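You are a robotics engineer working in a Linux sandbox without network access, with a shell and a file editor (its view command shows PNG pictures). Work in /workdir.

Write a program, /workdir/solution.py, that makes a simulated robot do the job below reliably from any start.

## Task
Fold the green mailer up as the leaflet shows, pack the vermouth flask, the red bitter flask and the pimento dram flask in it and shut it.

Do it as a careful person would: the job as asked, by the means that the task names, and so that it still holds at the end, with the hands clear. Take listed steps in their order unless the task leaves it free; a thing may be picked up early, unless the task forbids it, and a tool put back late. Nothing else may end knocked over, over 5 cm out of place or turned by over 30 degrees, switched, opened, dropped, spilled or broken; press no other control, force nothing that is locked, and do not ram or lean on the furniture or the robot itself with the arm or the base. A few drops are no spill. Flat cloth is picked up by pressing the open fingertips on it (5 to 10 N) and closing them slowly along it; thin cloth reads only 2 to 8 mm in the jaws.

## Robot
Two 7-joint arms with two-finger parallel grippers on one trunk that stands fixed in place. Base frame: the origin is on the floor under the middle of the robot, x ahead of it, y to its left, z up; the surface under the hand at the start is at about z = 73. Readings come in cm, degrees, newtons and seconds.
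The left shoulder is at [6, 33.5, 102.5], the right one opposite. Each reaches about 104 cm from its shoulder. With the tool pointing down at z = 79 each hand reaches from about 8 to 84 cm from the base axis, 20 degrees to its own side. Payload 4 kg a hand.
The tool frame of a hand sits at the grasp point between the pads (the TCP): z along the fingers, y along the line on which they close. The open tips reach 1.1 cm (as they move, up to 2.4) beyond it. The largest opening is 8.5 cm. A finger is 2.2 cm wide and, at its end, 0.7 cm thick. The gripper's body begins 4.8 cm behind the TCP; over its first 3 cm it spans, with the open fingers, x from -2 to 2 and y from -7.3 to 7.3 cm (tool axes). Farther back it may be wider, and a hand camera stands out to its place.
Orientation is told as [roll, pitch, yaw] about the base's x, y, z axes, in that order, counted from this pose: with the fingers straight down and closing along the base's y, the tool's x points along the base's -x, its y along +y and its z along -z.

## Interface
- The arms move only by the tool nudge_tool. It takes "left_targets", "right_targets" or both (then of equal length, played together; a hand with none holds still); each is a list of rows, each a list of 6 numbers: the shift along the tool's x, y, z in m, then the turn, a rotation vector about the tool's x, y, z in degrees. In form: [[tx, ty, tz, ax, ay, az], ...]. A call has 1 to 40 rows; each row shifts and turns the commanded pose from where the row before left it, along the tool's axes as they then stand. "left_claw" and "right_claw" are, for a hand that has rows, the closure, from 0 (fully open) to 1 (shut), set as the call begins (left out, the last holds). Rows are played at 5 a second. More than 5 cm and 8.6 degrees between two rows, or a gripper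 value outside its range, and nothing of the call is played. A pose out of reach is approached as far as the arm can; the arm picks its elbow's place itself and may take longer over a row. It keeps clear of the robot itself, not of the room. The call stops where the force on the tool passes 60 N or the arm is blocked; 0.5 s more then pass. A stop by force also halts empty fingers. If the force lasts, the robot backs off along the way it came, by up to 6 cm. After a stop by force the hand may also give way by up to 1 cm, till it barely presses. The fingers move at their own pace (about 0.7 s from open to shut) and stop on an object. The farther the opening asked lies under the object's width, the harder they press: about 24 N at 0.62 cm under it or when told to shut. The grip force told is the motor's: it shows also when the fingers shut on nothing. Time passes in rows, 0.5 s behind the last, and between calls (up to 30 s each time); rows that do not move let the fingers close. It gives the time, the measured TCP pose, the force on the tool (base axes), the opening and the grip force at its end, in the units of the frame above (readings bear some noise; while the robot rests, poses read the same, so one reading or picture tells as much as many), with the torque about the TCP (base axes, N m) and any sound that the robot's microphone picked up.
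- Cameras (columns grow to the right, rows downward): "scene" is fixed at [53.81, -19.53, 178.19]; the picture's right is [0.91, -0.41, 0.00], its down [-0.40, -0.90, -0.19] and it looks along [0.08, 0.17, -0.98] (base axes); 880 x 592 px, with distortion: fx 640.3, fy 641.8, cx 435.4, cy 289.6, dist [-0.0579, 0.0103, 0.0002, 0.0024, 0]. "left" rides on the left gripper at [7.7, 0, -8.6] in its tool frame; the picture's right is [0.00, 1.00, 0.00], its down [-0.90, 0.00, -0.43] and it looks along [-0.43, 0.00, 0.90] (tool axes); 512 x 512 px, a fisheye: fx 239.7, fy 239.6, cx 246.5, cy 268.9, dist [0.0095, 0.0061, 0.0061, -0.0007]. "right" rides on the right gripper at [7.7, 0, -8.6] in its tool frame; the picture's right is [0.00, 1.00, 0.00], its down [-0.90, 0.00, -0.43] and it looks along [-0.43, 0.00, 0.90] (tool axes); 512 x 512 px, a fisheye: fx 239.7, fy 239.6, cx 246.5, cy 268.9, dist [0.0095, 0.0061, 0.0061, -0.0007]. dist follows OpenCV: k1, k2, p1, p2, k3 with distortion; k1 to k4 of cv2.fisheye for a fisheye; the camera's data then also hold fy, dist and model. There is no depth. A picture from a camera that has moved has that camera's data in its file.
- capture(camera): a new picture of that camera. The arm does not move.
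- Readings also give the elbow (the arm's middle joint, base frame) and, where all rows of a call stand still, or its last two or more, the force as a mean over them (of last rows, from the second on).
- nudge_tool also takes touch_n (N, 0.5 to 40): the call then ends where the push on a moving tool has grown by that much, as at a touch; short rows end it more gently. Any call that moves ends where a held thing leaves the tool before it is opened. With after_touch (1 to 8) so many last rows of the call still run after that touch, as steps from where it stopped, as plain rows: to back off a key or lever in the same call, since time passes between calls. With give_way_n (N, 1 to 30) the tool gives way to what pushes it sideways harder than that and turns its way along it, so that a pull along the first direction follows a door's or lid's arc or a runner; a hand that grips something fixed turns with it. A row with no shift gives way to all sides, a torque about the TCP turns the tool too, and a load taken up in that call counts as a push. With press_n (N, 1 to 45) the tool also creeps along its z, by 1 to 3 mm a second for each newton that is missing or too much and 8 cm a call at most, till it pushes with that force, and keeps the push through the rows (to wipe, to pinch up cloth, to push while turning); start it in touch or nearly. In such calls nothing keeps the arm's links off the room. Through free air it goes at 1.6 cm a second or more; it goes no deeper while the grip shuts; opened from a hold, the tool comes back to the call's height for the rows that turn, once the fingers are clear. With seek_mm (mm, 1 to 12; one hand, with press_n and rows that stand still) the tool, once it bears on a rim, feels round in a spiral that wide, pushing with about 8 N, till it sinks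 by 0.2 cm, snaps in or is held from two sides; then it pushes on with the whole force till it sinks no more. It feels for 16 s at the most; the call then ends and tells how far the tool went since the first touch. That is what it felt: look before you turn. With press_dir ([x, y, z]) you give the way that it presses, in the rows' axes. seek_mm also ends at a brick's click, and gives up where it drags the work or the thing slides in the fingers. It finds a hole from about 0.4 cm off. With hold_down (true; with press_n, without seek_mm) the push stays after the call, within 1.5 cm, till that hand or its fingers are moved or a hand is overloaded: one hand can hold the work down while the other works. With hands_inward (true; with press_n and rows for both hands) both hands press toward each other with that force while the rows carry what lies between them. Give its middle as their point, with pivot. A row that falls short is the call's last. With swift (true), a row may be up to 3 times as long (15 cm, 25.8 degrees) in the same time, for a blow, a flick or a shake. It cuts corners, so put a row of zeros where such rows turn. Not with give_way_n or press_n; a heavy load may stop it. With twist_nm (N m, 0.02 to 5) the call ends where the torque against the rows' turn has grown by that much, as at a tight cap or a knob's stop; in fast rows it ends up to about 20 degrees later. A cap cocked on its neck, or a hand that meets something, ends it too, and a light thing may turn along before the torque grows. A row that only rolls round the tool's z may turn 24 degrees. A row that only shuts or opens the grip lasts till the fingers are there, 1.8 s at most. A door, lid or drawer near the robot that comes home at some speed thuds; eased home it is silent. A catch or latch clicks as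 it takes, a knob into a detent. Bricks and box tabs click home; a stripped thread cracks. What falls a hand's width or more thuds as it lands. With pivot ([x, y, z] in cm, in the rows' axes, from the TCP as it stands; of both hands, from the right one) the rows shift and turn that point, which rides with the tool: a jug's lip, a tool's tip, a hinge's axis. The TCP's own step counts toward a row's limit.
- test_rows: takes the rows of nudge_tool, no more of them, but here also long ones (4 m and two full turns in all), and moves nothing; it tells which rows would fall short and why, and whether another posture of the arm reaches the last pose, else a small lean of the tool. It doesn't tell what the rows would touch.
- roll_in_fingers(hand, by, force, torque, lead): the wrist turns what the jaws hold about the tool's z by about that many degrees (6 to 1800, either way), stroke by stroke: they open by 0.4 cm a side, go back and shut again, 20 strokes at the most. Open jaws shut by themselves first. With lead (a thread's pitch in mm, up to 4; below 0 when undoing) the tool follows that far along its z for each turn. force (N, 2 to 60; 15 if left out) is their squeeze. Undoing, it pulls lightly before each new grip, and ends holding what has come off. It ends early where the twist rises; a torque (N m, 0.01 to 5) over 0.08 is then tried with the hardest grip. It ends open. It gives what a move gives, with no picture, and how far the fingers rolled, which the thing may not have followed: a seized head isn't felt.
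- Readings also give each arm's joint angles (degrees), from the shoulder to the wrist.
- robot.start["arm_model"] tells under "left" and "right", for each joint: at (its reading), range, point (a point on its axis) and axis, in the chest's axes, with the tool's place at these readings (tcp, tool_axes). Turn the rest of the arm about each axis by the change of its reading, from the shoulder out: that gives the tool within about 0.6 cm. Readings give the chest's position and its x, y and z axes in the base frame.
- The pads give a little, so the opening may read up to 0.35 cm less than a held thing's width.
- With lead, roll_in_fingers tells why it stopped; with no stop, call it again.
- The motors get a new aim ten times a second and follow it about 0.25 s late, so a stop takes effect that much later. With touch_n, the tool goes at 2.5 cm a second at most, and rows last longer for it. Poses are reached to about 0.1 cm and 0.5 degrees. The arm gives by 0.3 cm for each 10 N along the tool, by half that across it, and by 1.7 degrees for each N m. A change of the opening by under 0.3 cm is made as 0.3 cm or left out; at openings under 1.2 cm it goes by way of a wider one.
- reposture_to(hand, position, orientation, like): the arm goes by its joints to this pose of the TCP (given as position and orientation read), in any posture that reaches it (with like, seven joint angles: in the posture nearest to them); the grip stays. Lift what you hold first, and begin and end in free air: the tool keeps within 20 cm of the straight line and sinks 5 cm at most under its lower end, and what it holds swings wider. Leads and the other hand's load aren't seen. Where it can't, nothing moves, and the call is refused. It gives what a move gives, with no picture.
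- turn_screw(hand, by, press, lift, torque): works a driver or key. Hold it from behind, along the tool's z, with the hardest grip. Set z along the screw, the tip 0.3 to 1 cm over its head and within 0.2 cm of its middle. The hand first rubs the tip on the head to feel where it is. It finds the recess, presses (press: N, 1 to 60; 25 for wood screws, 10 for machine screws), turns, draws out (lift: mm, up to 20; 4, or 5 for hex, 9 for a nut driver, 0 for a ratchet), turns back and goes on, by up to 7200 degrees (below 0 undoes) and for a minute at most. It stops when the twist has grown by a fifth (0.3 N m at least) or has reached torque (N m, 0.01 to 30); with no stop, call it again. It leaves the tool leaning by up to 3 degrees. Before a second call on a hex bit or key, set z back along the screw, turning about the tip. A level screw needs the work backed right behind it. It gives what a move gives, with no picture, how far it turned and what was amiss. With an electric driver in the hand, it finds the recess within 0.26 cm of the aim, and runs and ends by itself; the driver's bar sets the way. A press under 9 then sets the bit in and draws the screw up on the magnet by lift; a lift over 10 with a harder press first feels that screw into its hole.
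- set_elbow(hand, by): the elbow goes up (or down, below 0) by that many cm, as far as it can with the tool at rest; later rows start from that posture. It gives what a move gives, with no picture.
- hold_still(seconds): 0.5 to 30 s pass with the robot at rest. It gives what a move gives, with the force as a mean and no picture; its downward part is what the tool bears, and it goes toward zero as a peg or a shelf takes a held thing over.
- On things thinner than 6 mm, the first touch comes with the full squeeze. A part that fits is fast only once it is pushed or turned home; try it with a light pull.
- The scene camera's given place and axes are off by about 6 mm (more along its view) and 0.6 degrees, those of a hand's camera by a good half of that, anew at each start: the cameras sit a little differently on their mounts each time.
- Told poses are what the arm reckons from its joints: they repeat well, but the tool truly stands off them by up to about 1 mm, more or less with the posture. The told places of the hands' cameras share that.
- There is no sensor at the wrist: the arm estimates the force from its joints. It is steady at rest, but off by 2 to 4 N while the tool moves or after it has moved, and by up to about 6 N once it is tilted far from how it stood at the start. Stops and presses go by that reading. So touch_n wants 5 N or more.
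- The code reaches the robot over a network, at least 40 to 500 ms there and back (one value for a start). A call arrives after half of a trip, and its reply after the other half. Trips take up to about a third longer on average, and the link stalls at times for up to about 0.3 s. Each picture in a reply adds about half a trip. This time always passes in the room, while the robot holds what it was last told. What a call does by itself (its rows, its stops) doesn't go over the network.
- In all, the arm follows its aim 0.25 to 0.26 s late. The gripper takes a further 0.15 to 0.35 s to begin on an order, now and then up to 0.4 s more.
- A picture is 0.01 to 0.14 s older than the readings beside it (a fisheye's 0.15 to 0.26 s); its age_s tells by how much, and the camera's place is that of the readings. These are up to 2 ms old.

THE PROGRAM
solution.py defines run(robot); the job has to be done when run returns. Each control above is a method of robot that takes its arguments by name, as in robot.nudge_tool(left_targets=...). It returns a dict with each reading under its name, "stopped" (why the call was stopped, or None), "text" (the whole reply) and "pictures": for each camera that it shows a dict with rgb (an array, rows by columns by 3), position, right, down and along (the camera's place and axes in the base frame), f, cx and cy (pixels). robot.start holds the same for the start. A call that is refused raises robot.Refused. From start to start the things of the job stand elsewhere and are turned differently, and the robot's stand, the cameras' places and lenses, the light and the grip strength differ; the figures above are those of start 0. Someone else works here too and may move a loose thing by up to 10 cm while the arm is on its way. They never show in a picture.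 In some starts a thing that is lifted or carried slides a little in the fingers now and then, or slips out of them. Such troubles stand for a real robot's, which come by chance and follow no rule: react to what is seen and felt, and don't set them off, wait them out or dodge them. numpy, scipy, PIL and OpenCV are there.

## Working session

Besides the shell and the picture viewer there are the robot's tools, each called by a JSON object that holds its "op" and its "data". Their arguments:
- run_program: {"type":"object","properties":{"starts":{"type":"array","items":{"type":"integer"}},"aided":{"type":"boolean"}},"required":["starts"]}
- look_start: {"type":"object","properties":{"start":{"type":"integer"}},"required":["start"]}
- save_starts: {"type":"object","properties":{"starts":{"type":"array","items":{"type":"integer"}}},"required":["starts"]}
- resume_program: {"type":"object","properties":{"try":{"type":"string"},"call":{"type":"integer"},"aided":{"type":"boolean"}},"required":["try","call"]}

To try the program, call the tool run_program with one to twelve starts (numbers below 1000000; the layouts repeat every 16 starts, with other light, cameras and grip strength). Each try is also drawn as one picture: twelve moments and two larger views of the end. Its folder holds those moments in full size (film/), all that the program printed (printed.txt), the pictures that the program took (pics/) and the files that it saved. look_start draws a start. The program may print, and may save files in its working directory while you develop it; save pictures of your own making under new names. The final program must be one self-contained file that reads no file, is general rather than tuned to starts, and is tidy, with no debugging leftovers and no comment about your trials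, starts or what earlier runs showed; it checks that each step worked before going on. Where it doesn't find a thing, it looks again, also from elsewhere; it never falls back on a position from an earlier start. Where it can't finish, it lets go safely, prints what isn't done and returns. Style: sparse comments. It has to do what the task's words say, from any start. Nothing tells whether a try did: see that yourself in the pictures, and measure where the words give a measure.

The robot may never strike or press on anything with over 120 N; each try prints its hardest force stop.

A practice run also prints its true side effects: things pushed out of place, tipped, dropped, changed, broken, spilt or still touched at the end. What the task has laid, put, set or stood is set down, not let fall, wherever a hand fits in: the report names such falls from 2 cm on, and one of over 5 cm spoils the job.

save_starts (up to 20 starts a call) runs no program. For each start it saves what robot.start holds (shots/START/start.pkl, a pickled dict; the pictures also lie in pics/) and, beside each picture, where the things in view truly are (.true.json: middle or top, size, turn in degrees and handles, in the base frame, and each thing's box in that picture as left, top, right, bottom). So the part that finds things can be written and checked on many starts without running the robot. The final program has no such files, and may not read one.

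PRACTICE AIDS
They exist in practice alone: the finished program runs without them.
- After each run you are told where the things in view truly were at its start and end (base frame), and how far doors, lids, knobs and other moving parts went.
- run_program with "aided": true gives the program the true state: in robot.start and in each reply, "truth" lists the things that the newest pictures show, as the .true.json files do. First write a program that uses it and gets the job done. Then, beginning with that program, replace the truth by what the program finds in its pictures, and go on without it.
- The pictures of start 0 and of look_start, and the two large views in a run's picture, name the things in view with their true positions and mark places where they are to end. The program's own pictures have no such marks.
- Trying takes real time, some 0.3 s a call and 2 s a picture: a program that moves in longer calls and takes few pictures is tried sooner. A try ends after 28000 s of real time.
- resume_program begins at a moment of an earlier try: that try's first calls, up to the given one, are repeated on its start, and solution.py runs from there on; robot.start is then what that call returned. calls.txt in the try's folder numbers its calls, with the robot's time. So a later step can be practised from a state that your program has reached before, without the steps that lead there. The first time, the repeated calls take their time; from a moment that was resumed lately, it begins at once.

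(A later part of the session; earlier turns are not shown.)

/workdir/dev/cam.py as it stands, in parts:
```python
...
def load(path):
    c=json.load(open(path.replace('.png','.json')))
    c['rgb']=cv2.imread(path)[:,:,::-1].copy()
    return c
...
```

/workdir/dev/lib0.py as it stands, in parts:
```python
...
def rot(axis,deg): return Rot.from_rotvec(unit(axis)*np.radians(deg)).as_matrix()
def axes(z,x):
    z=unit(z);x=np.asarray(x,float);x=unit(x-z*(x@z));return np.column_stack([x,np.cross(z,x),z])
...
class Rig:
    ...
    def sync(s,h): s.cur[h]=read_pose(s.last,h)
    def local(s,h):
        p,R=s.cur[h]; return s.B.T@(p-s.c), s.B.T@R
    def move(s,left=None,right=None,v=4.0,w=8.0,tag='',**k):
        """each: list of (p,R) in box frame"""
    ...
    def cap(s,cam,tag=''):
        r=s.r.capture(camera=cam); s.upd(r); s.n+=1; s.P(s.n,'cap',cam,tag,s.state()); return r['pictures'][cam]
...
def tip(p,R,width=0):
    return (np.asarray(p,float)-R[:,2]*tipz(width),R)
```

```bash
cd /workdir
cat > dev/f2.py <<'EOF'
Z=np.array([0,0,1.]);X=np.array([1.,0,0]);Y=np.array([0,1.,0])
HAND={-1:'left',1:'right'}
def hold(g,s,x,y,R,force=30,claw=0,z=0.3,up=8):
    h=HAND[s]
    tz=1.1 if claw==0 else 2.35
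    low=max(abs(R[2,0])*1.1+abs(R[2,1])*(5 if claw==0 else 0.7),0)
    P=lambda dz:(np.array([x,y,z+dz+low])-R[:,2]*tz,R)
    g.move(**{h:[P(up),P(0.4)],h+'_claw':claw})
    g.move(**{h:[P(0.2)]*3},press_n=force,press_dir=list(R.T@-Z),hold_down=True,tag='hold')
def unhold(g,s,dz=8):
    h=HAND[s];p,R=g.local(h);g.move(**{h:[(p+Z*1.5,R),(p+Z*dz,R)]},tag='unhold');g.sync(h)
def ang(g,n): return g.T['green mailer '+n]['now']
def reframe(g):
    c=np.array(g.seen['green mailer']['centre']);num=0;den=0
    B=rot(Z,g.seen['green mailer']['yaw'])
    for n,q in (('front wall',(0,-5.9)),('back wall',(0,5.9)),('left outer wall',(-9.8,0)),('right outer wall',(9.8,0))):
        t=g.seen.get('green mailer '+n)
        if t:
            d=B.T@(t['pivot']-c);num+=q[0]*d[1]-q[1]*d[0];den+=q[0]**2+q[1]**2
    g.B=B@rot(Z,np.clip(np.degrees(num/max(den,1)),-.5,.5));g.c=np.array([c[0],c[1],73.0])
def lid_lift(g,y0,pen,top):
    L=28-y0;R=rot(X,8)@axes(-Z,-Y)
    def T(r,a,drop=0):
        a=np.radians(a)
        return (np.array([0,y0+r*np.cos(a),r*np.sin(a)-drop])-R@np.array([-1.1*-1,0,2.35]),R)
    g.move(left=[T(L+0.8,0,-6),T(L+0.8,0,-0.5)],left_claw=1)
    g.move(left=[T(L+0.6,0,0.12),T(L+0.6,0,0.12),T(L-0.5,0,0.12),T(L-0.5,0,0.12)],v=0.6,tag='pen')
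    for a0 in range(0,top,15):
        g.move(left=[T(L-np.interp(a,[0,15],[0.5,pen]),a) for a in np.linspace(a0+1.5,a0+15,10)],tag='lift')
    g.move(left=[T(L-pen,a) for a in np.linspace(top,top/2,5)]+[T(L+1.5,top/2)],tag='rel')
def back_over(g):
    R=rot(Y,-55)@axes(-Z,X)
    def T(r,a,x=-6,d=None):
        if d is None: d=np.interp(a,[0,60,90,180],[2.7,2,1.0,1.05])
        a=np.radians(a)
        return (np.array([x,5.9+r*np.cos(a)+d*np.sin(a),0.15+r*np.sin(a)-d*np.cos(a)])-R[:,2]*2.35,R)
    p,_=T(17.7,13,x=-11)
    g.move(left=[(p+Z*12-X*3,R),(p,R)])
    g.move(left=[T(17.7,13)],v=1.5,tag='under')
    for a0,a1 in ((13,60),(60,110),(110,158)):
        g.move(left=[T(17.7,a) for a in np.linspace(a0,a1,9)],tag='over')
    g.cap('scene')
    g.move(left=[T(r,a) for r,a in ((12,161),(8,166),(4.3,172),(4.3,177),(4.3,179),(4.3,179),(4.3,179))],v=1.5,tag='press')
    g.move(left=[T(4.3,170),T(8,163),T(12,160),T(17.7,155)],v=2,tag='ease')
    g.move(left=[T(17.7,a) for a in np.linspace(155,70,12)],tag='rel')
    p,_=g.local('left');g.move(left=[(p-X*12,R)],tag='out')
def front(g):
    L=5.5;R0=axes(-Z,-Y)
    def T(r,a,x=-2.6,drop=0,tilt=0):
        R=rot(Y,-tilt)@R0;a=np.radians(a)
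        q=np.array([x,-5.9-r*np.cos(a)-0.15*np.sin(a),0.15+r*np.sin(a)-0.15*np.cos(a)-drop])
        return (q-R@np.array([-1.1,0,2.35]),R)
    def push(a):
        if a<=90: return T(L-np.interp(a,[15,56,90],[0.6,0.5,0]),a,drop=np.interp(a,[15,56,90],[0.9,0.9,1.6]),x=-5,tilt=20)
        return T(L-1.6,a,x=-5,tilt=20,drop=-np.interp(a,[90,130],[0,0.25]))
    g.move(left=[T(L+1,0,x=-12,drop=-16,tilt=20),T(L+1,0,x=-5,drop=-8,tilt=20),T(L+0.7,0,x=-5,drop=-0.6,tilt=20)],left_claw=1)
    a0=15
    for am in (45,90,130,178):
        g.move(left=[push(a) for a in np.linspace(a0,am,int((am-a0)/8)+2)]+[push(am)]*3,tag='to %d'%am)
        a0=am
    g.move(left=[push(a) for a in np.linspace(176,130,5)]+[push(130)]*3,tag='back')
    g.move(left=[push(a) for a in np.linspace(130,70,5)],tag='rel')
    p,R=g.local('left');g.move(left=[(p+Z*9,R)],tag='up')
def run(robot):
    g=Rig(robot);g.cap('scene');reframe(g)
    UP=axes(-Z,-Y)
    g.move(left=[tip([-12,15,25],UP)],left_claw=1)
    hold(g,1,0,-9.2,UP);reframe(g)
    lid_lift(g,-5.9,0.9,45)
    unhold(g,1,12);reframe(g)
    hold(g,1,0,2.5,UP,up=12);reframe(g)
    lid_lift(g,5.9,0.6,45)
    g.cap('scene')
    unhold(g,1,12);reframe(g)
    hold(g,1,18,0,rot(Y,35)@axes(-Z,-X));reframe(g)
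    back_over(g)
    g.cap('right')
    unhold(g,1,10);reframe(g)
    hold(g,1,3,1,rot(Y,22)@UP,claw=1,up=12);reframe(g)
    front(g)
    unhold(g,1,12)
    g.cap('scene')
EOF
cat dev/lib0.py dev/f2.py > solution.py
```

```text
(no output)
```

{"op": "run_program", "data": {"starts": [1], "aided": true}}

```text
start 1: the program ran to its end; ended at 102 s after 47 calls; force stops 0; side effects: none; picture: runs/010_start1/film.png
truly, at the start (base frame, cm): green mailer middle [42.6, 16.0, 73.1], turned -94.0 degrees; vermouth flask middle [31.9, -9.3, 74.1], turned 152.0 degrees; green mailer inside top [43.0, 16.0, 73.3], turned -94.0 degrees; red bitter flask middle [57.6, -3.6, 74.1], turned 110.0 degrees; pimento dram flask middle [56.7, -16.8, 74.1], turned 165.0 degrees; green mailer right inner wall middle [41.4, -2.7, 73.1], turned to 0.0 degrees (shut 90.0, open 0.0); green mailer right wall top middle [41.6, 0.4, 73.1], turned to 0.0 degrees (shut 90.0, open 0.0); green mailer right back ear middle [50.3, 3.4, 73.1], turned to 0.0 degrees (shut 90.0, open 0.0); green mailer right lid wing middle [59.1, 4.2, 73.1], turned to 0.0 degrees (shut 90.0, open 0.0); green mailer right outer wall middle [41.8, 3.5, 73.1], turned to -0.0 degrees (shut 90.0, open 0.0); green mailer left outer wall middle [43.4, 28.6, 73.1], turned to -0.0 degrees (shut 90.0, open 0.0); green mailer left wall top middle [43.5, 31.7, 73.1], turned to 0.0 degrees (shut 90.0, open 0.0); green mailer left back ear middle [51.8, 27.6, 73.1], turned to 0.0 degrees (shut 90.0, open 0.0); green mailer left inner wall middle [43.7, 34.7, 73.1], turned to 0.0 degrees (shut 90.0, open 0.0); green mailer left front ear middle [34.8, 28.6, 73.1], turned to -0.0 degrees (shut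 90.0, open 0.0); green mailer back wall middle [51.2, 15.5, 73.1], turned to -0.0 degrees (shut 90.0, open 0.0)
truly, at the end (base frame, cm): green mailer middle [43.0, 16.1, 73.2], turned -94.0 degrees; vermouth flask middle [31.9, -9.3, 74.1], turned 152.0 degrees; green mailer inside top [43.4, 16.1, 73.3], turned -94.0 degrees; red bitter flask middle [57.6, -3.6, 74.1], turned 110.0 degrees; pimento dram flask middle [56.7, -16.8, 74.1], turned 165.0 degrees; green mailer back wall middle [51.6, 15.5, 73.2], turned to 1.4 degrees (shut 90.0, open 0.0); green mailer right outer wall middle [42.0, 3.6, 73.2], turned to 0.0 degrees (shut 90.0, open 0.0); green mailer front wall middle [34.4, 16.8, 73.2], turned to 0.0 degrees (shut 90.0, open 0.0); green mailer left front ear middle [35.4, 28.9, 73.2], turned to 0.0 degrees (shut 90.0, open 0.0); green mailer right back ear middle [50.5, 3.4, 73.2], turned to 0.3 degrees (shut 90.0, open 0.0); green mailer right wall top middle [41.8, 0.5, 73.2], turned to -0.2 degrees (shut 90.0, open 0.0); green mailer right front ear middle [33.6, 4.7, 73.2], turned to 0.0 degrees (shut 90.0, open 0.0); green mailer left outer wall middle [43.9, 28.7, 73.2], turned to 0.2 degrees (shut 90.0, open 0.0); green mailer right inner wall middle [41.6, -2.5, 73.2], turned to 0.2 degrees (shut 90.0, open 0.0); green mailer left wall top middle [44.2, 31.8, 73.2], turned to -0.0 degrees (shut 90.0, open 0.0); green mailer lid middle [60.0, 14.9, 73.9], turned to 4.8 degrees (shut 90.0, open 0.0)
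truly, parts that move: green mailer right inner wall turns from 90 (shut) to 0 (open) degrees: 0 at the start, 0 to 0.2 on the way, 0.2 at the end; green mailer right wall top turns from 90 (shut) to 0 (open) degrees: 0 at the start, -0.2 to 0 on the way, -0.2 at the end; green mailer right back ear turns from 90 (shut) to 0 (open) degrees: 0 at the start, 0 to 0.3 on the way, 0.3 at the end; green mailer right lid wing turns from 90 (shut) to 0 (open) degrees: 0 at the start, 0 to 0 on the way, 0 at the end; green mailer right outer wall turns from 90 (shut) to 0 (open) degrees: -0 at the start, -0.1 to 0.5 on the way, 0 at the end; green mailer left outer wall turns from 90 (shut) to 0 (open) degrees: -0 at the start, -0 to 0.5 on the way, 0.2 at the end; green mailer left wall top turns from 90 (shut) to 0 (open) degrees: 0 at the start, 0 to 0 on the way, -0 at the end; green mailer left back ear turns from 90 (shut) to 0 (open) degrees: 0 at the start, 0 to 0.3 on the way, 0.3 at the end
```

```bash
cd /workdir; d=$(ls -d runs/* | tail -1); cat $d/log.txt
```

```text
1 cap scene  box 42.6,16.0,73.1 -94 t0 
2  t=2 l -12.02,15.01,27.28 f-1,1,2 w0.0 | box 0.0,0.0,0.1 -94 t0  
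3  t=5 r -0.16,-9.24,1.92 f0,1,2 w8.5 |  
4 hold t=7 r -0.07,-9.21,1.36 f7,-2,25 w8.5 | box 0.0,0.0,0.2 -94 t0  
5  t=9 l 0.21,29.49,3.02 f1,1,1 w0.0 |  
6 pen t=11 l 0.03,28.51,2.51 f-1,5,3 w0.0 |  
7 lift t=14 l 0.00,26.95,11.07 f2,6,-1 w0.0 | box 0.0,0.0,0.5 -94 t3 F=3 B=10 L=10 T=2 
8 lift t=17 l 0.12,23.45,19.05 f-0,1,-2 w0.0 | box 0.0,0.0,0.2 -94 t0 T=1 
9 lift t=19 l 0.10,18.18,25.89 f-0,3,-2 w0.0 |  
10 rel t=21 l 0.14,27.55,16.02 f-2,0,0 w0.0 | T=1 
11 unhold t=23 r 0.04,-9.19,11.81 f1,-1,0 w8.5 | T=1 
12  t=25 r -0.05,2.50,1.70 f0,0,1 w8.5 | T=1 
13 hold t=26 r -0.18,2.55,1.37 f8,-5,25 w8.5 | box -0.1,-0.0,0.1 -94 t0 T=1 
14  t=28 l 0.18,29.61,3.06 f-1,-0,-0 w0.0 | box 0.0,0.0,0.1 -94 t0 T=1 
15 pen t=30 l 0.08,28.54,2.53 f1,10,3 w0.0 | T=1 
16 lift t=32 l 0.06,27.71,8.21 f1,9,-0 w0.0 | B=8 L=9 T=2 
17 lift t=35 l 0.05,25.42,13.24 f-1,5,-2 w0.0 | B=14 L=20 T=4 
18 lift t=38 l 0.13,21.88,17.76 f-2,5,-2 w0.0 | B=1 L=5 
19 rel t=41 l 0.05,28.59,11.48 f-0,-0,-1 w0.0 | B=1 L=5 T=1 
20 cap scene  B=1 L=5 T=1
21 unhold t=42 r 0.06,2.57,11.47 f-0,0,0 w8.5 | box 0.0,0.0,0.2 -94 t0 B=1 L=5 T=1 
22  t=46 r 18.64,-0.07,2.27 f-0,1,1 w8.5 | L=5 T=1 
23 hold t=47 r 18.62,-0.03,1.77 f4,-3,29 w8.5 | L=5 T=1 
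24  t=52 l -12.90,23.85,2.90 f-2,0,0 w0.0 | B=1 L=5 T=1 
25 under t=53 l -7.96,23.85,2.91 f-5,-0,-1 w0.0 | box -0.0,0.3,0.2 -94 t0 L=2 T=1 
26 over t=56 l -7.96,16.54,15.79 f-2,4,-2 w0.0 | L=4 T=1 
27 over t=58 l -7.96,0.84,18.45 f-3,2,-1 w0.0 |  
28 over t=61 l -7.96,-10.04,9.02 f-4,3,-2 w0.0 |  
29 cap scene  
30 press t=66 l -7.85,1.63,2.62 f-4,2,-1 w0.0 |  
31 ease t=68 l -7.89,-9.75,9.92 f-2,2,0 w0.0 |  
32 rel t=71 l -7.82,13.54,17.50 f-4,-1,-2 w0.0 | L=4 
33 out t=72 l -19.91,13.57,17.55 f-4,0,-1 w0.0 |  
34 cap right  
35 unhold t=74 r 18.64,-0.06,10.57 f-2,1,-2 w8.5 |  
36  t=78 r 3.79,1.05,3.10 f-3,0,1 w0.0 | box 0.0,0.0,0.2 -94 t0 B=1 L=5 
37 hold t=79 r 3.77,1.07,2.55 f6,-4,24 w0.0 | box -0.0,0.1,0.1 -94 t0 B=1 L=5 
38  t=84 l -5.76,-13.24,2.79 f-1,2,-1 w0.0 | box 0.0,0.0,0.1 -94 t0 B=1 L=5 
39 to 45 t=86 l -5.82,-10.64,4.89 f-1,2,-3 w0.0 | B=1 L=5 
40 to 90 t=89 l -5.79,-7.16,6.27 f-0,0,-0 w0.0 | B=1 
41 to 130 t=91 l -5.78,-4.66,5.68 f-1,-0,0 w0.0 | B=1 
42 to 178 t=94 l -5.80,-3.10,2.84 f-2,1,1 w0.0 | box -0.1,-0.0,0.1 -94 t0 B=1 
43 back t=97 l -5.80,-4.57,5.69 f-1,3,-1 w0.0 | B=1 
44 rel t=98 l -5.82,-8.90,5.95 f1,2,-0 w0.0 | B=1 L=5 
45 up t=100 l -5.76,-8.95,14.99 f-1,0,-3 w0.0 | B=1 L=5 
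46 unhold t=101 r 3.80,0.96,12.89 f-1,-0,-0 w0.0 | box 0.0,0.0,0.2 -94 t0 B=1 L=5 
47 cap scene  B=1 L=5
```

```bash
cd /workdir && cat dev/lib0.py && cat dev/f2.py && ls runs
```

```text
import json, math, pickle
import numpy as np, cv2
from scipy.spatial.transform import Rotation as Rot
np.set_printoptions(precision=2, suppress=True, linewidth=200)
DOWN = np.diag([-1.0, 1.0, -1.0])
def unit(v):
    v=np.asarray(v,float); return v/np.linalg.norm(v)
def rot(axis,deg): return Rot.from_rotvec(unit(axis)*np.radians(deg)).as_matrix()
def axes(z,x):
    z=unit(z);x=np.asarray(x,float);x=unit(x-z*(x@z));return np.column_stack([x,np.cross(z,x),z])
def read_pose(reply, hand):
    r = Rot.from_euler("xyz", reply[hand + "_orientation"], degrees=True).as_matrix()
    return np.array(reply[hand + "_position"], float), r @ DOWN
SH={'front wall':'F','back wall':'B','lid':'L','tuck flap':'T','left front ear':'lfe','right front ear':'rfe','left back ear':'lbe','right back ear':'rbe','left outer wall':'lo','right outer wall':'ro','left wall top':'lt','right wall top':'rt','left inner wall':'li','right inner wall':'ri','left lid wing':'lw','right lid wing':'rw'}
class Rig:
    def __init__(s,robot):
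        s.r=robot; s.last=robot.start; s.cur={h:read_pose(s.last,h) for h in ('left','right')}
        s.log=open('log.txt','w'); s.pk=open('replies.pkl','wb'); s.T={}; s.n=0; s.upd(robot.start)
        s.c=np.zeros(3); s.B=np.eye(3)
    def upd(s,r):
        s.seen={t['name']:t for t in r.get('truth',[])}; s.T.update(s.seen)
    def frame(s):
        m=s.T['green mailer']; a=m['yaw']
        for n,sg in (('front wall',1),('back wall',1)):
            t=s.seen.get('green mailer '+n)
        ps=[(np.array(s.seen['green mailer '+n]['pivot'])-m['centre'],o) for n,o in (('left outer wall',180),('right outer wall',0),('front wall',-90),('back wall',90)) if 'green mailer '+n in s.seen]
        s.B=rot([0,0,1],a); s.c=np.array([*m['centre'][:2],73.0])
    def P(s,*a): print(*a,file=s.log,flush=True)
    def state(s):
        m=s.seen.get('green mailer')
        o='' if m is None else 'box %.1f,%.1f,%.1f %.0f t%s '%(*(s.B.T@(m['centre']-s.c)),m['yaw'],m['tilt'])
        if o==getattr(s,'lo',0): o=''
        else: s.lo=o
        return o+' '.join('%s=%.0f'%(v,s.seen['green mailer '+k]['now']) for k,v in SH.items() if 'green mailer '+k in s.seen and abs(s.seen['green mailer '+k]['now'])>0.5)
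    def rep(s,r,hands,tag=''):
        s.last=r; s.upd(r); s.n+=1
        pickle.dump({k:v for k,v in r.items() if k!='pictures'},s.pk); s.pk.flush()
        o='%d %s t=%.0f'%(s.n,tag,r['time'])
        for h in hands:
            p,R=read_pose(r,h); o+=' %s %.2f,%.2f,%.2f f%.0f,%.0f,%.0f w%.1f'%(h[0],*(s.B.T@(p-s.c)),*(s.B.T@r[h+'_ft_force']),r[h+'_gripper_width'])
        ex=[l for l in r['text'].split('\n') if not l.startswith(('left_','right_','time','chest','left joints','right joints'))]
        st=r['stopped'] or ''
        if 'as much as was asked' in st: st='TOUCH'
        s.P(o,'|',s.state(),st,*[e for e in ex if not e.startswith('stopped')])
    def sync(s,h): s.cur[h]=read_pose(s.last,h)
    def local(s,h):
        p,R=s.cur[h]; return s.B.T@(p-s.c), s.B.T@R
    def move(s,left=None,right=None,v=4.0,w=8.0,tag='',**k):
        """each: list of (p,R) in box frame"""
        paths={h:[(s.c+s.B@np.asarray(p,float),s.B@R) for p,R in x] for h,x in (('left',left),('right',right)) if x is not None}
        rows={h:[] for h in paths}
        for i in range(len(next(iter(paths.values())))):
            n=1
            for h in paths:
                p0,R0=s.cur[h];p1,R1=paths[h][i]
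                n=max(n,math.ceil(np.linalg.norm(p1-p0)/v-1e-6),math.ceil(np.degrees(Rot.from_matrix(R0.T@R1).magnitude())/w-1e-6))
            for h in paths:
                p0,R=s.cur[h];p1,R1=paths[h][i];rv=Rot.from_matrix(R.T@R1).as_rotvec()
                for j in range(n):
                    rows[h].append([float(x) for x in [*(R.T@(p1-p0)/n/100),*np.degrees(rv/n)]]);R=R@Rot.from_rotvec(rv/n).as_matrix()
                s.cur[h]=(p1,R1)
        N=len(next(iter(rows.values())))
        for i in range(0,N,40):
            r=s.r.nudge_tool(**{h+'_targets':rows[h][i:i+40] for h in rows},**k)
            s.rep(r,rows,tag)
            if r['stopped'] or 'press_n' in k:
                for h in rows: s.sync(h)
            if r['stopped']: break
        return r
    def cap(s,cam,tag=''):
        r=s.r.capture(camera=cam); s.upd(r); s.n+=1; s.P(s.n,'cap',cam,tag,s.state()); return r['pictures'][cam]
    def wait(s,t):
        r=s.r.hold_still(seconds=t); s.rep(r,['left','right'],'wait')
def tipz(width):
    return float(np.interp(width,[0,2,4,6,7.5,8.5],[2.3,2.25,2.1,1.8,1.4,1.1]))
def tip(p,R,width=0):
    return (np.asarray(p,float)-R[:,2]*tipz(width),R)
Z=np.array([0,0,1.]);X=np.array([1.,0,0]);Y=np.array([0,1.,0])
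HAND={-1:'left',1:'right'}
def hold(g,s,x,y,R,force=30,claw=0,z=0.3,up=8):
    h=HAND[s]
    tz=1.1 if claw==0 else 2.35
    low=max(abs(R[2,0])*1.1+abs(R[2,1])*(5 if claw==0 else 0.7),0)
    P=lambda dz:(np.array([x,y,z+dz+low])-R[:,2]*tz,R)
    g.move(**{h:[P(up),P(0.4)],h+'_claw':claw})
    g.move(**{h:[P(0.2)]*3},press_n=force,press_dir=list(R.T@-Z),hold_down=True,tag='hold')
def unhold(g,s,dz=8):
    h=HAND[s];p,R=g.local(h);g.move(**{h:[(p+Z*1.5,R),(p+Z*dz,R)]},tag='unhold');g.sync(h)
def ang(g,n): return g.T['green mailer '+n]['now']
def reframe(g):
    c=np.array(g.seen['green mailer']['centre']);num=0;den=0
    B=rot(Z,g.seen['green mailer']['yaw'])
    for n,q in (('front wall',(0,-5.9)),('back wall',(0,5.9)),('left outer wall',(-9.8,0)),('right outer wall',(9.8,0))):
        t=g.seen.get('green mailer '+n)
        if t:
            d=B.T@(t['pivot']-c);num+=q[0]*d[1]-q[1]*d[0];den+=q[0]**2+q[1]**2
    g.B=B@rot(Z,np.clip(np.degrees(num/max(den,1)),-.5,.5));g.c=np.array([c[0],c[1],73.0])
def lid_lift(g,y0,pen,top):
    L=28-y0;R=rot(X,8)@axes(-Z,-Y)
    def T(r,a,drop=0):
        a=np.radians(a)
        return (np.array([0,y0+r*np.cos(a),r*np.sin(a)-drop])-R@np.array([-1.1*-1,0,2.35]),R)
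    g.move(left=[T(L+0.8,0,-6),T(L+0.8,0,-0.5)],left_claw=1)
    g.move(left=[T(L+0.6,0,0.12),T(L+0.6,0,0.12),T(L-0.5,0,0.12),T(L-0.5,0,0.12)],v=0.6,tag='pen')
    for a0 in range(0,top,15):
        g.move(left=[T(L-np.interp(a,[0,15],[0.5,pen]),a) for a in np.linspace(a0+1.5,a0+15,10)],tag='lift')
    g.move(left=[T(L-pen,a) for a in np.linspace(top,top/2,5)]+[T(L+1.5,top/2)],tag='rel')
def back_over(g):
    R=rot(Y,-55)@axes(-Z,X)
    def T(r,a,x=-6,d=None):
        if d is None: d=np.interp(a,[0,60,90,180],[2.7,2,1.0,1.05])
        a=np.radians(a)
        return (np.array([x,5.9+r*np.cos(a)+d*np.sin(a),0.15+r*np.sin(a)-d*np.cos(a)])-R[:,2]*2.35,R)
    p,_=T(17.7,13,x=-11)
    g.move(left=[(p+Z*12-X*3,R),(p,R)])
    g.move(left=[T(17.7,13)],v=1.5,tag='under')
    for a0,a1 in ((13,60),(60,110),(110,158)):
        g.move(left=[T(17.7,a) for a in np.linspace(a0,a1,9)],tag='over')
    g.cap('scene')
    g.move(left=[T(r,a) for r,a in ((12,161),(8,166),(4.3,172),(4.3,177),(4.3,179),(4.3,179),(4.3,179))],v=1.5,tag='press')
    g.move(left=[T(4.3,170),T(8,163),T(12,160),T(17.7,155)],v=2,tag='ease')
    g.move(left=[T(17.7,a) for a in np.linspace(155,70,12)],tag='rel')
    p,_=g.local('left');g.move(left=[(p-X*12,R)],tag='out')
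def front(g):
    L=5.5;R0=axes(-Z,-Y)
    def T(r,a,x=-2.6,drop=0,tilt=0):
        R=rot(Y,-tilt)@R0;a=np.radians(a)
        q=np.array([x,-5.9-r*np.cos(a)-0.15*np.sin(a),0.15+r*np.sin(a)-0.15*np.cos(a)-drop])
        return (q-R@np.array([-1.1,0,2.35]),R)
    def push(a):
        if a<=90: return T(L-np.interp(a,[15,56,90],[0.6,0.5,0]),a,drop=np.interp(a,[15,56,90],[0.9,0.9,1.6]),x=-5,tilt=20)
        return T(L-1.6,a,x=-5,tilt=20,drop=-np.interp(a,[90,130],[0,0.25]))
    g.move(left=[T(L+1,0,x=-12,drop=-16,tilt=20),T(L+1,0,x=-5,drop=-8,tilt=20),T(L+0.7,0,x=-5,drop=-0.6,tilt=20)],left_claw=1)
    a0=15
    for am in (45,90,130,178):
        g.move(left=[push(a) for a in np.linspace(a0,am,int((am-a0)/8)+2)]+[push(am)]*3,tag='to %d'%am)
        a0=am
    g.move(left=[push(a) for a in np.linspace(176,130,5)]+[push(130)]*3,tag='back')
    g.move(left=[push(a) for a in np.linspace(130,70,5)],tag='rel')
    p,R=g.local('left');g.move(left=[(p+Z*9,R)],tag='up')
def run(robot):
    g=Rig(robot);g.cap('scene');reframe(g)
    UP=axes(-Z,-Y)
    g.move(left=[tip([-12,15,25],UP)],left_claw=1)
    hold(g,1,0,-9.2,UP);reframe(g)
    lid_lift(g,-5.9,0.9,45)
    unhold(g,1,12);reframe(g)
    hold(g,1,0,2.5,UP,up=12);reframe(g)
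    lid_lift(g,5.9,0.6,45)
    g.cap('scene')
    unhold(g,1,12);reframe(g)
    hold(g,1,18,0,rot(Y,35)@axes(-Z,-X));reframe(g)
    back_over(g)
    g.cap('right')
    unhold(g,1,10);reframe(g)
    hold(g,1,3,1,rot(Y,22)@UP,claw=1,up=12);reframe(g)
    front(g)
    unhold(g,1,12)
    g.cap('scene')
002_start15
003_start15
004_start15
005_start15
006_start15
007_start1
008_start1
009_start1
010_start1
```

View /workdir/start0/pics/000_scene.png

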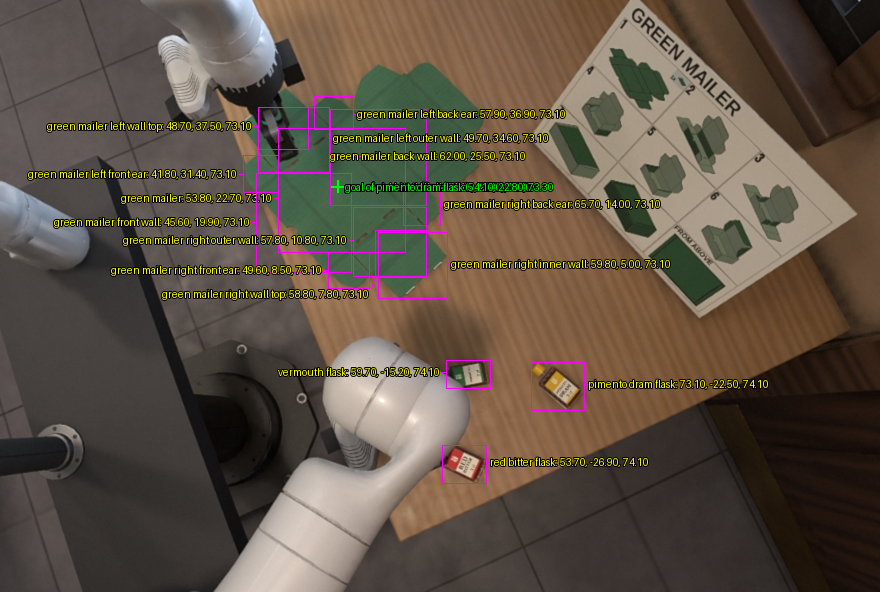

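```bash
cd /workdir && ls shots/1 shots/1/pics && python3 - <<'E'
import json,pickle,glob,numpy as np
for s in range(16):
    T={}
    for f in glob.glob(f'shots/{s}/pics/*.true.json'):
        d=json.load(open(f))
        for t in (d if isinstance(d,list) else d.get('things',[])): T[t['name']]=t
    st=pickle.load(open(f'shots/{s}/start.pkl','rb'))
    m=T['green mailer']
    print(s,m['centre'],m['yaw'],[(n[:3],[round(x) for x in T[n]['centre'][:2]],T[n]['yaw']) for n in T if 'flask' in n and 'goal' not in n], np.round(st['chest position'],1))
print(json.dumps(T['green mailer front wall']));print([k for k in T if 'mailer' not in k])
E
tail -n 30 runs/010_start1/log.txt | cut -c1-150; cat runs/010_start1/printed.txt | tail
```

```text
shots/1:
pics
start.pkl

shots/1/pics:
000_left.json
000_left.png
000_left.true.json
000_right.json
000_right.png
000_right.true.json
000_scene.json
000_scene.png
000_scene.true.json
0 [53.8, 22.7, 73.1] -71.0 [('ver', [60, -15], 76.0), ('red', [54, -27], 41.0), ('pim', [73, -22], 26.0)] [ -0.   -0.  102.5]
1 [42.6, 16.0, 73.1] -94.0 [('ver', [32, -9], 152.0), ('red', [58, -4], 110.0), ('pim', [57, -17], 165.0)] [ -0.   -0.  102.5]
2 [49.9, 19.1, 73.2] -146.0 [('ver', [59, -29], 119.0), ('red', [60, -17], -168.0), ('pim', [42, -24], -82.0)] [  0.    0.  102.5]
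3 [36.9, 20.9, 73.1] -112.0 [('ver', [44, -6], 133.0), ('red', [47, -18], 126.0), ('pim', [60, -9], -52.0)] [  0.   -0.  102.5]
4 [45.1, 28.2, 73.2] 21.0 [('ver', [47, -16], 95.0), ('red', [36, 0], -81.0), ('pim', [53, -3], -92.0)] [  0.    0.  102.5]
5 [31.8, 4.0, 73.2] -91.0 [('ver', [28, -18], 39.0), ('red', [41, -31], 80.0), ('pim', [47, -21], 16.0)] [  0.    0.  102.5]
6 [40.3, 20.4, 73.1] -64.0 [('ver', [38, -5], 139.0), ('red', [34, -22], -115.0), ('pim', [49, -15], 130.0)] [ -0.    0.  102.5]
7 [41.5, 22.2, 73.1] -82.0 [('ver', [27, -9], -82.0), ('red', [36, -24], -45.0), ('pim', [49, -9], -17.0)] [ -0.   -0.  102.5]
8 [46.5, 9.1, 73.2] -126.0 [('ver', [37, -14], -4.0), ('red', [60, -11], -115.0), ('pim', [62, -22], 56.0)] [  0.   -0.  102.5]
9 [34.4, 23.2, 73.2] -111.0 [('ver', [39, -4], 148.0), ('red', [38, -17], -71.0), ('pim', [26, -6], -36.0)] [ -0.    0.  102.5]
10 [42.4, 12.7, 73.2] -72.0 [('ver', [40, -4], -95.0), ('red', [34, -14], -118.0), ('pim', [56, -8], -45.0)] [  0.    0.  102.5]
11 [47.1, 15.0, 73.2] -89.0 [('ver', [34, -3], -114.0), ('red', [34, -14], 62.0), ('pim', [51, -12], -7.0)] [  0.    0.  102.5]
12 [43.6, 14.4, 73.2] -122.0 [('ver', [40, -20], 145.0), ('red', [54, -7], -6.0), ('pim', [53, -20], 127.0)] [ -0.   -0.  102.5]
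13 [48.9, 10.4, 73.1] -69.0 [('ver', [34, -29], 177.0), ('red', [32, -18], 67.0), ('pim', [46, -15], 45.0)] [ -0.   -0.  102.5]
14 [40.5, 25.8, 73.2] -119.0 [('ver', [62, -10], -28.0), ('red', [38, 1], 67.0), ('pim', [36, -20], -5.0)] [ -0.   -0.  102.5]
15 [35.5, 15.2, 73.1] -101.0 [('ver', [50, -31], 149.0), ('red', [36, -26], 79.0), ('pim', [40, -15], -65.0)] [ -0.    0.  102.5]
{"name": "green mailer front wall", "centre": [27.1, 16.9, 73.1], "moves": "turns", "axis": [0.2, 0.98, 0.0], "pivot": [29.7, 16.3, 73.1], "now": 0.0, "shut_open": [90.0, 0.0], "box": [218, 75, 347, 134]}
['vermouth flask', 'red bitter flask', 'pimento dram flask']
18 lift t=38 l 0.13,21.88,17.76 f-2,5,-2 w0.0 | B=1 L=5 
19 rel t=41 l 0.05,28.59,11.48 f-0,-0,-1 w0.0 | B=1 L=5 T=1 
20 cap scene  B=1 L=5 T=1
21 unhold t=42 r 0.06,2.57,11.47 f-0,0,0 w8.5 | box 0.0,0.0,0.2 -94 t0 B=1 L=5 T=1 
22  t=46 r 18.64,-0.07,2.27 f-0,1,1 w8.5 | L=5 T=1 
23 hold t=47 r 18.62,-0.03,1.77 f4,-3,29 w8.5 | L=5 T=1 
24  t=52 l -12.90,23.85,2.90 f-2,0,0 w0.0 | B=1 L=5 T=1 
25 under t=53 l -7.96,23.85,2.91 f-5,-0,-1 w0.0 | box -0.0,0.3,0.2 -94 t0 L=2 T=1 
26 over t=56 l -7.96,16.54,15.79 f-2,4,-2 w0.0 | L=4 T=1 
27 over t=58 l -7.96,0.84,18.45 f-3,2,-1 w0.0 |  
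28 over t=61 l -7.96,-10.04,9.02 f-4,3,-2 w0.0 |  
29 cap scene  
30 press t=66 l -7.85,1.63,2.62 f-4,2,-1 w0.0 |  
31 ease t=68 l -7.89,-9.75,9.92 f-2,2,0 w0.0 |  
32 rel t=71 l -7.82,13.54,17.50 f-4,-1,-2 w0.0 | L=4 
33 out t=72 l -19.91,13.57,17.55 f-4,0,-1 w0.0 |  
34 cap right  
35 unhold t=74 r 18.64,-0.06,10.57 f-2,1,-2 w8.5 |  
36  t=78 r 3.79,1.05,3.10 f-3,0,1 w0.0 | box 0.0,0.0,0.2 -94 t0 B=1 L=5 
37 hold t=79 r 3.77,1.07,2.55 f6,-4,24 w0.0 | box -0.0,0.1,0.1 -94 t0 B=1 L=5 
38  t=84 l -5.76,-13.24,2.79 f-1,2,-1 w0.0 | box 0.0,0.0,0.1 -94 t0 B=1 L=5 
39 to 45 t=86 l -5.82,-10.64,4.89 f-1,2,-3 w0.0 | B=1 L=5 
40 to 90 t=89 l -5.79,-7.16,6.27 f-0,0,-0 w0.0 | B=1 
41 to 130 t=91 l -5.78,-4.66,5.68 f-1,-0,0 w0.0 | B=1 
42 to 178 t=94 l -5.80,-3.10,2.84 f-2,1,1 w0.0 | box -0.1,-0.0,0.1 -94 t0 B=1 
43 back t=97 l -5.80,-4.57,5.69 f-1,3,-1 w0.0 | B=1 
44 rel t=98 l -5.82,-8.90,5.95 f1,2,-0 w0.0 | B=1 L=5 
45 up t=100 l -5.76,-8.95,14.99 f-1,0,-3 w0.0 | B=1 L=5 
46 unhold t=101 r 3.80,0.96,12.89 f-1,-0,-0 w0.0 | box 0.0,0.0,0.2 -94 t0 B=1 L=5 
47 cap scene  B=1 L=5
```

```bash
cd /workdir && cat >> dev/lib0.py <<'E'
Z=np.array([0,0,1.]);X=np.array([1.,0,0]);Y=np.array([0,1.,0])
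HAND={-1:'left',1:'right'}
UP=axes(-Z,-Y)
def hold(g,s,x,y,R,force=30,claw=0,z=0.3,up=8):
    h=HAND[s]
    tz=1.1 if claw==0 else 2.35
    low=max(abs(R[2,0])*1.1+abs(R[2,1])*(5 if claw==0 else 0.7),0)
    P=lambda dz:(np.array([x,y,z+dz+low])-R[:,2]*tz,R)
    g.move(**{h:[P(up),P(0.4)],h+'_claw':claw})
    g.move(**{h:[P(0.2)]*3},press_n=force,press_dir=list(R.T@-Z),hold_down=True,tag='hold')
def unhold(g,s,dz=8):
    h=HAND[s];p,R=g.local(h);g.move(**{h:[(p+Z*1.5,R),(p+Z*dz,R)]},tag='unhold');g.sync(h)
def ang(g,n): return g.T['green mailer '+n]['now']
def reframe(g):
    m=g.seen.get('green mailer') or g.T['green mailer']
    c=np.array(m['centre']);num=0;den=0
    B=rot(Z,m['yaw'])
    for n,q in (('front wall',(0,-5.9)),('back wall',(0,5.9)),('left outer wall',(-9.8,0)),('right outer wall',(9.8,0))):
        t=g.seen.get('green mailer '+n)
        if t:
            d=B.T@(t['pivot']-c);num+=q[0]*d[1]-q[1]*d[0];den+=q[0]**2+q[1]**2
    g.B=B@rot(Z,np.clip(np.degrees(num/max(den,1)),-.5,.5));g.c=np.array([c[0],c[1],73.0])
def drag(g,s,c,yaw,R=None,at=(0,0)):
    h=HAND[s];R=UP if R is None else R
    hold(g,s,at[0],at[1],R,force=12)
    p,_=g.local(h);B1=rot(Z,yaw);c1=np.array([c[0],c[1],73.0])
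    g.move(**{h:[(g.B.T@(c1+B1@p-g.c),g.B.T@B1@R)]},v=2,w=5,press_n=12,tag='drag')
    reframe(g)
E
cat > dev/g1.py <<'E'
def front1(g,N,claw,x,top=30):
    tz=1.1 if claw==0 else 2.35
    R=UP
    def T(r,a,drop=0):
        a=np.radians(a)
        return (np.array([x,-5.9-r*np.cos(a)-1.1,r*np.sin(a)-drop+tz]),R)
    g.move(left=[T(6.2,0,-6),T(6.2,0,-0.5)],left_claw=claw)
    g.move(left=[T(6.0,0,0.1),T(6.0,0,0.1),T(5.5,0,0.1)],v=0.6,tag='pen')
    d=list(R.T@Y)
    g.move(left=[g.local('left')]*4,press_n=N,press_dir=d,hold_down=True,tag='press')
    for a0 in range(0,top,10):
        p,_=g.local('left');o=p-T(5.5,a0)[0];o[2]=0
        g.move(left=[(T(5.5,a)[0]+o,R) for a in np.linspace(a0+2.5,a0+10,4)],press_n=N,press_dir=d,hold_down=True,tag='lift')
    p,_=g.local('left')
    g.move(left=[(p-Y*2.0,R)],v=1,tag='off')
    g.cap('left')
    g.move(left=[T(6.2,0,-0.5),T(6.2,0,0.05),T(6.2,0,0.05)],tag='down')
    g.move(left=[T(5.0,0,0.05),T(5.0,0,0.05)],v=0.5,tag='pen2')
    for a0 in range(0,45,15):
        g.move(left=[T(np.interp(a,[0,20,45],[5.0,4.9,5.2]),a,np.interp(a,[0,15,45],[0,0.2,0.9])) for a in np.linspace(a0+3,a0+15,5)],tag='lift2')
    p,_=g.local('left')
    g.move(left=[(p-Y*3.0,R),(p-Y*3.0+Z*8,R)],v=2,tag='off')
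def run(robot):
    g=Rig(robot);g.cap('scene');reframe(g)
    k={43:(20,0,0),42:(20,1,-2.6),47:(30,0,0)}[int(round(g.c[0]+0.01))]
    g.move(left=[tip([-16,-10,22],UP)])
    drag(g,1,(42,15),-90,at=(0,3))
    g.move(right=[g.local('right')]*3,press_n=40,hold_down=True,tag='hold')
    front1(g,*k)
    unhold(g,1)
    g.cap('scene')
E
cat dev/lib0.py dev/g1.py > solution.py
```

```text
(no output)
```

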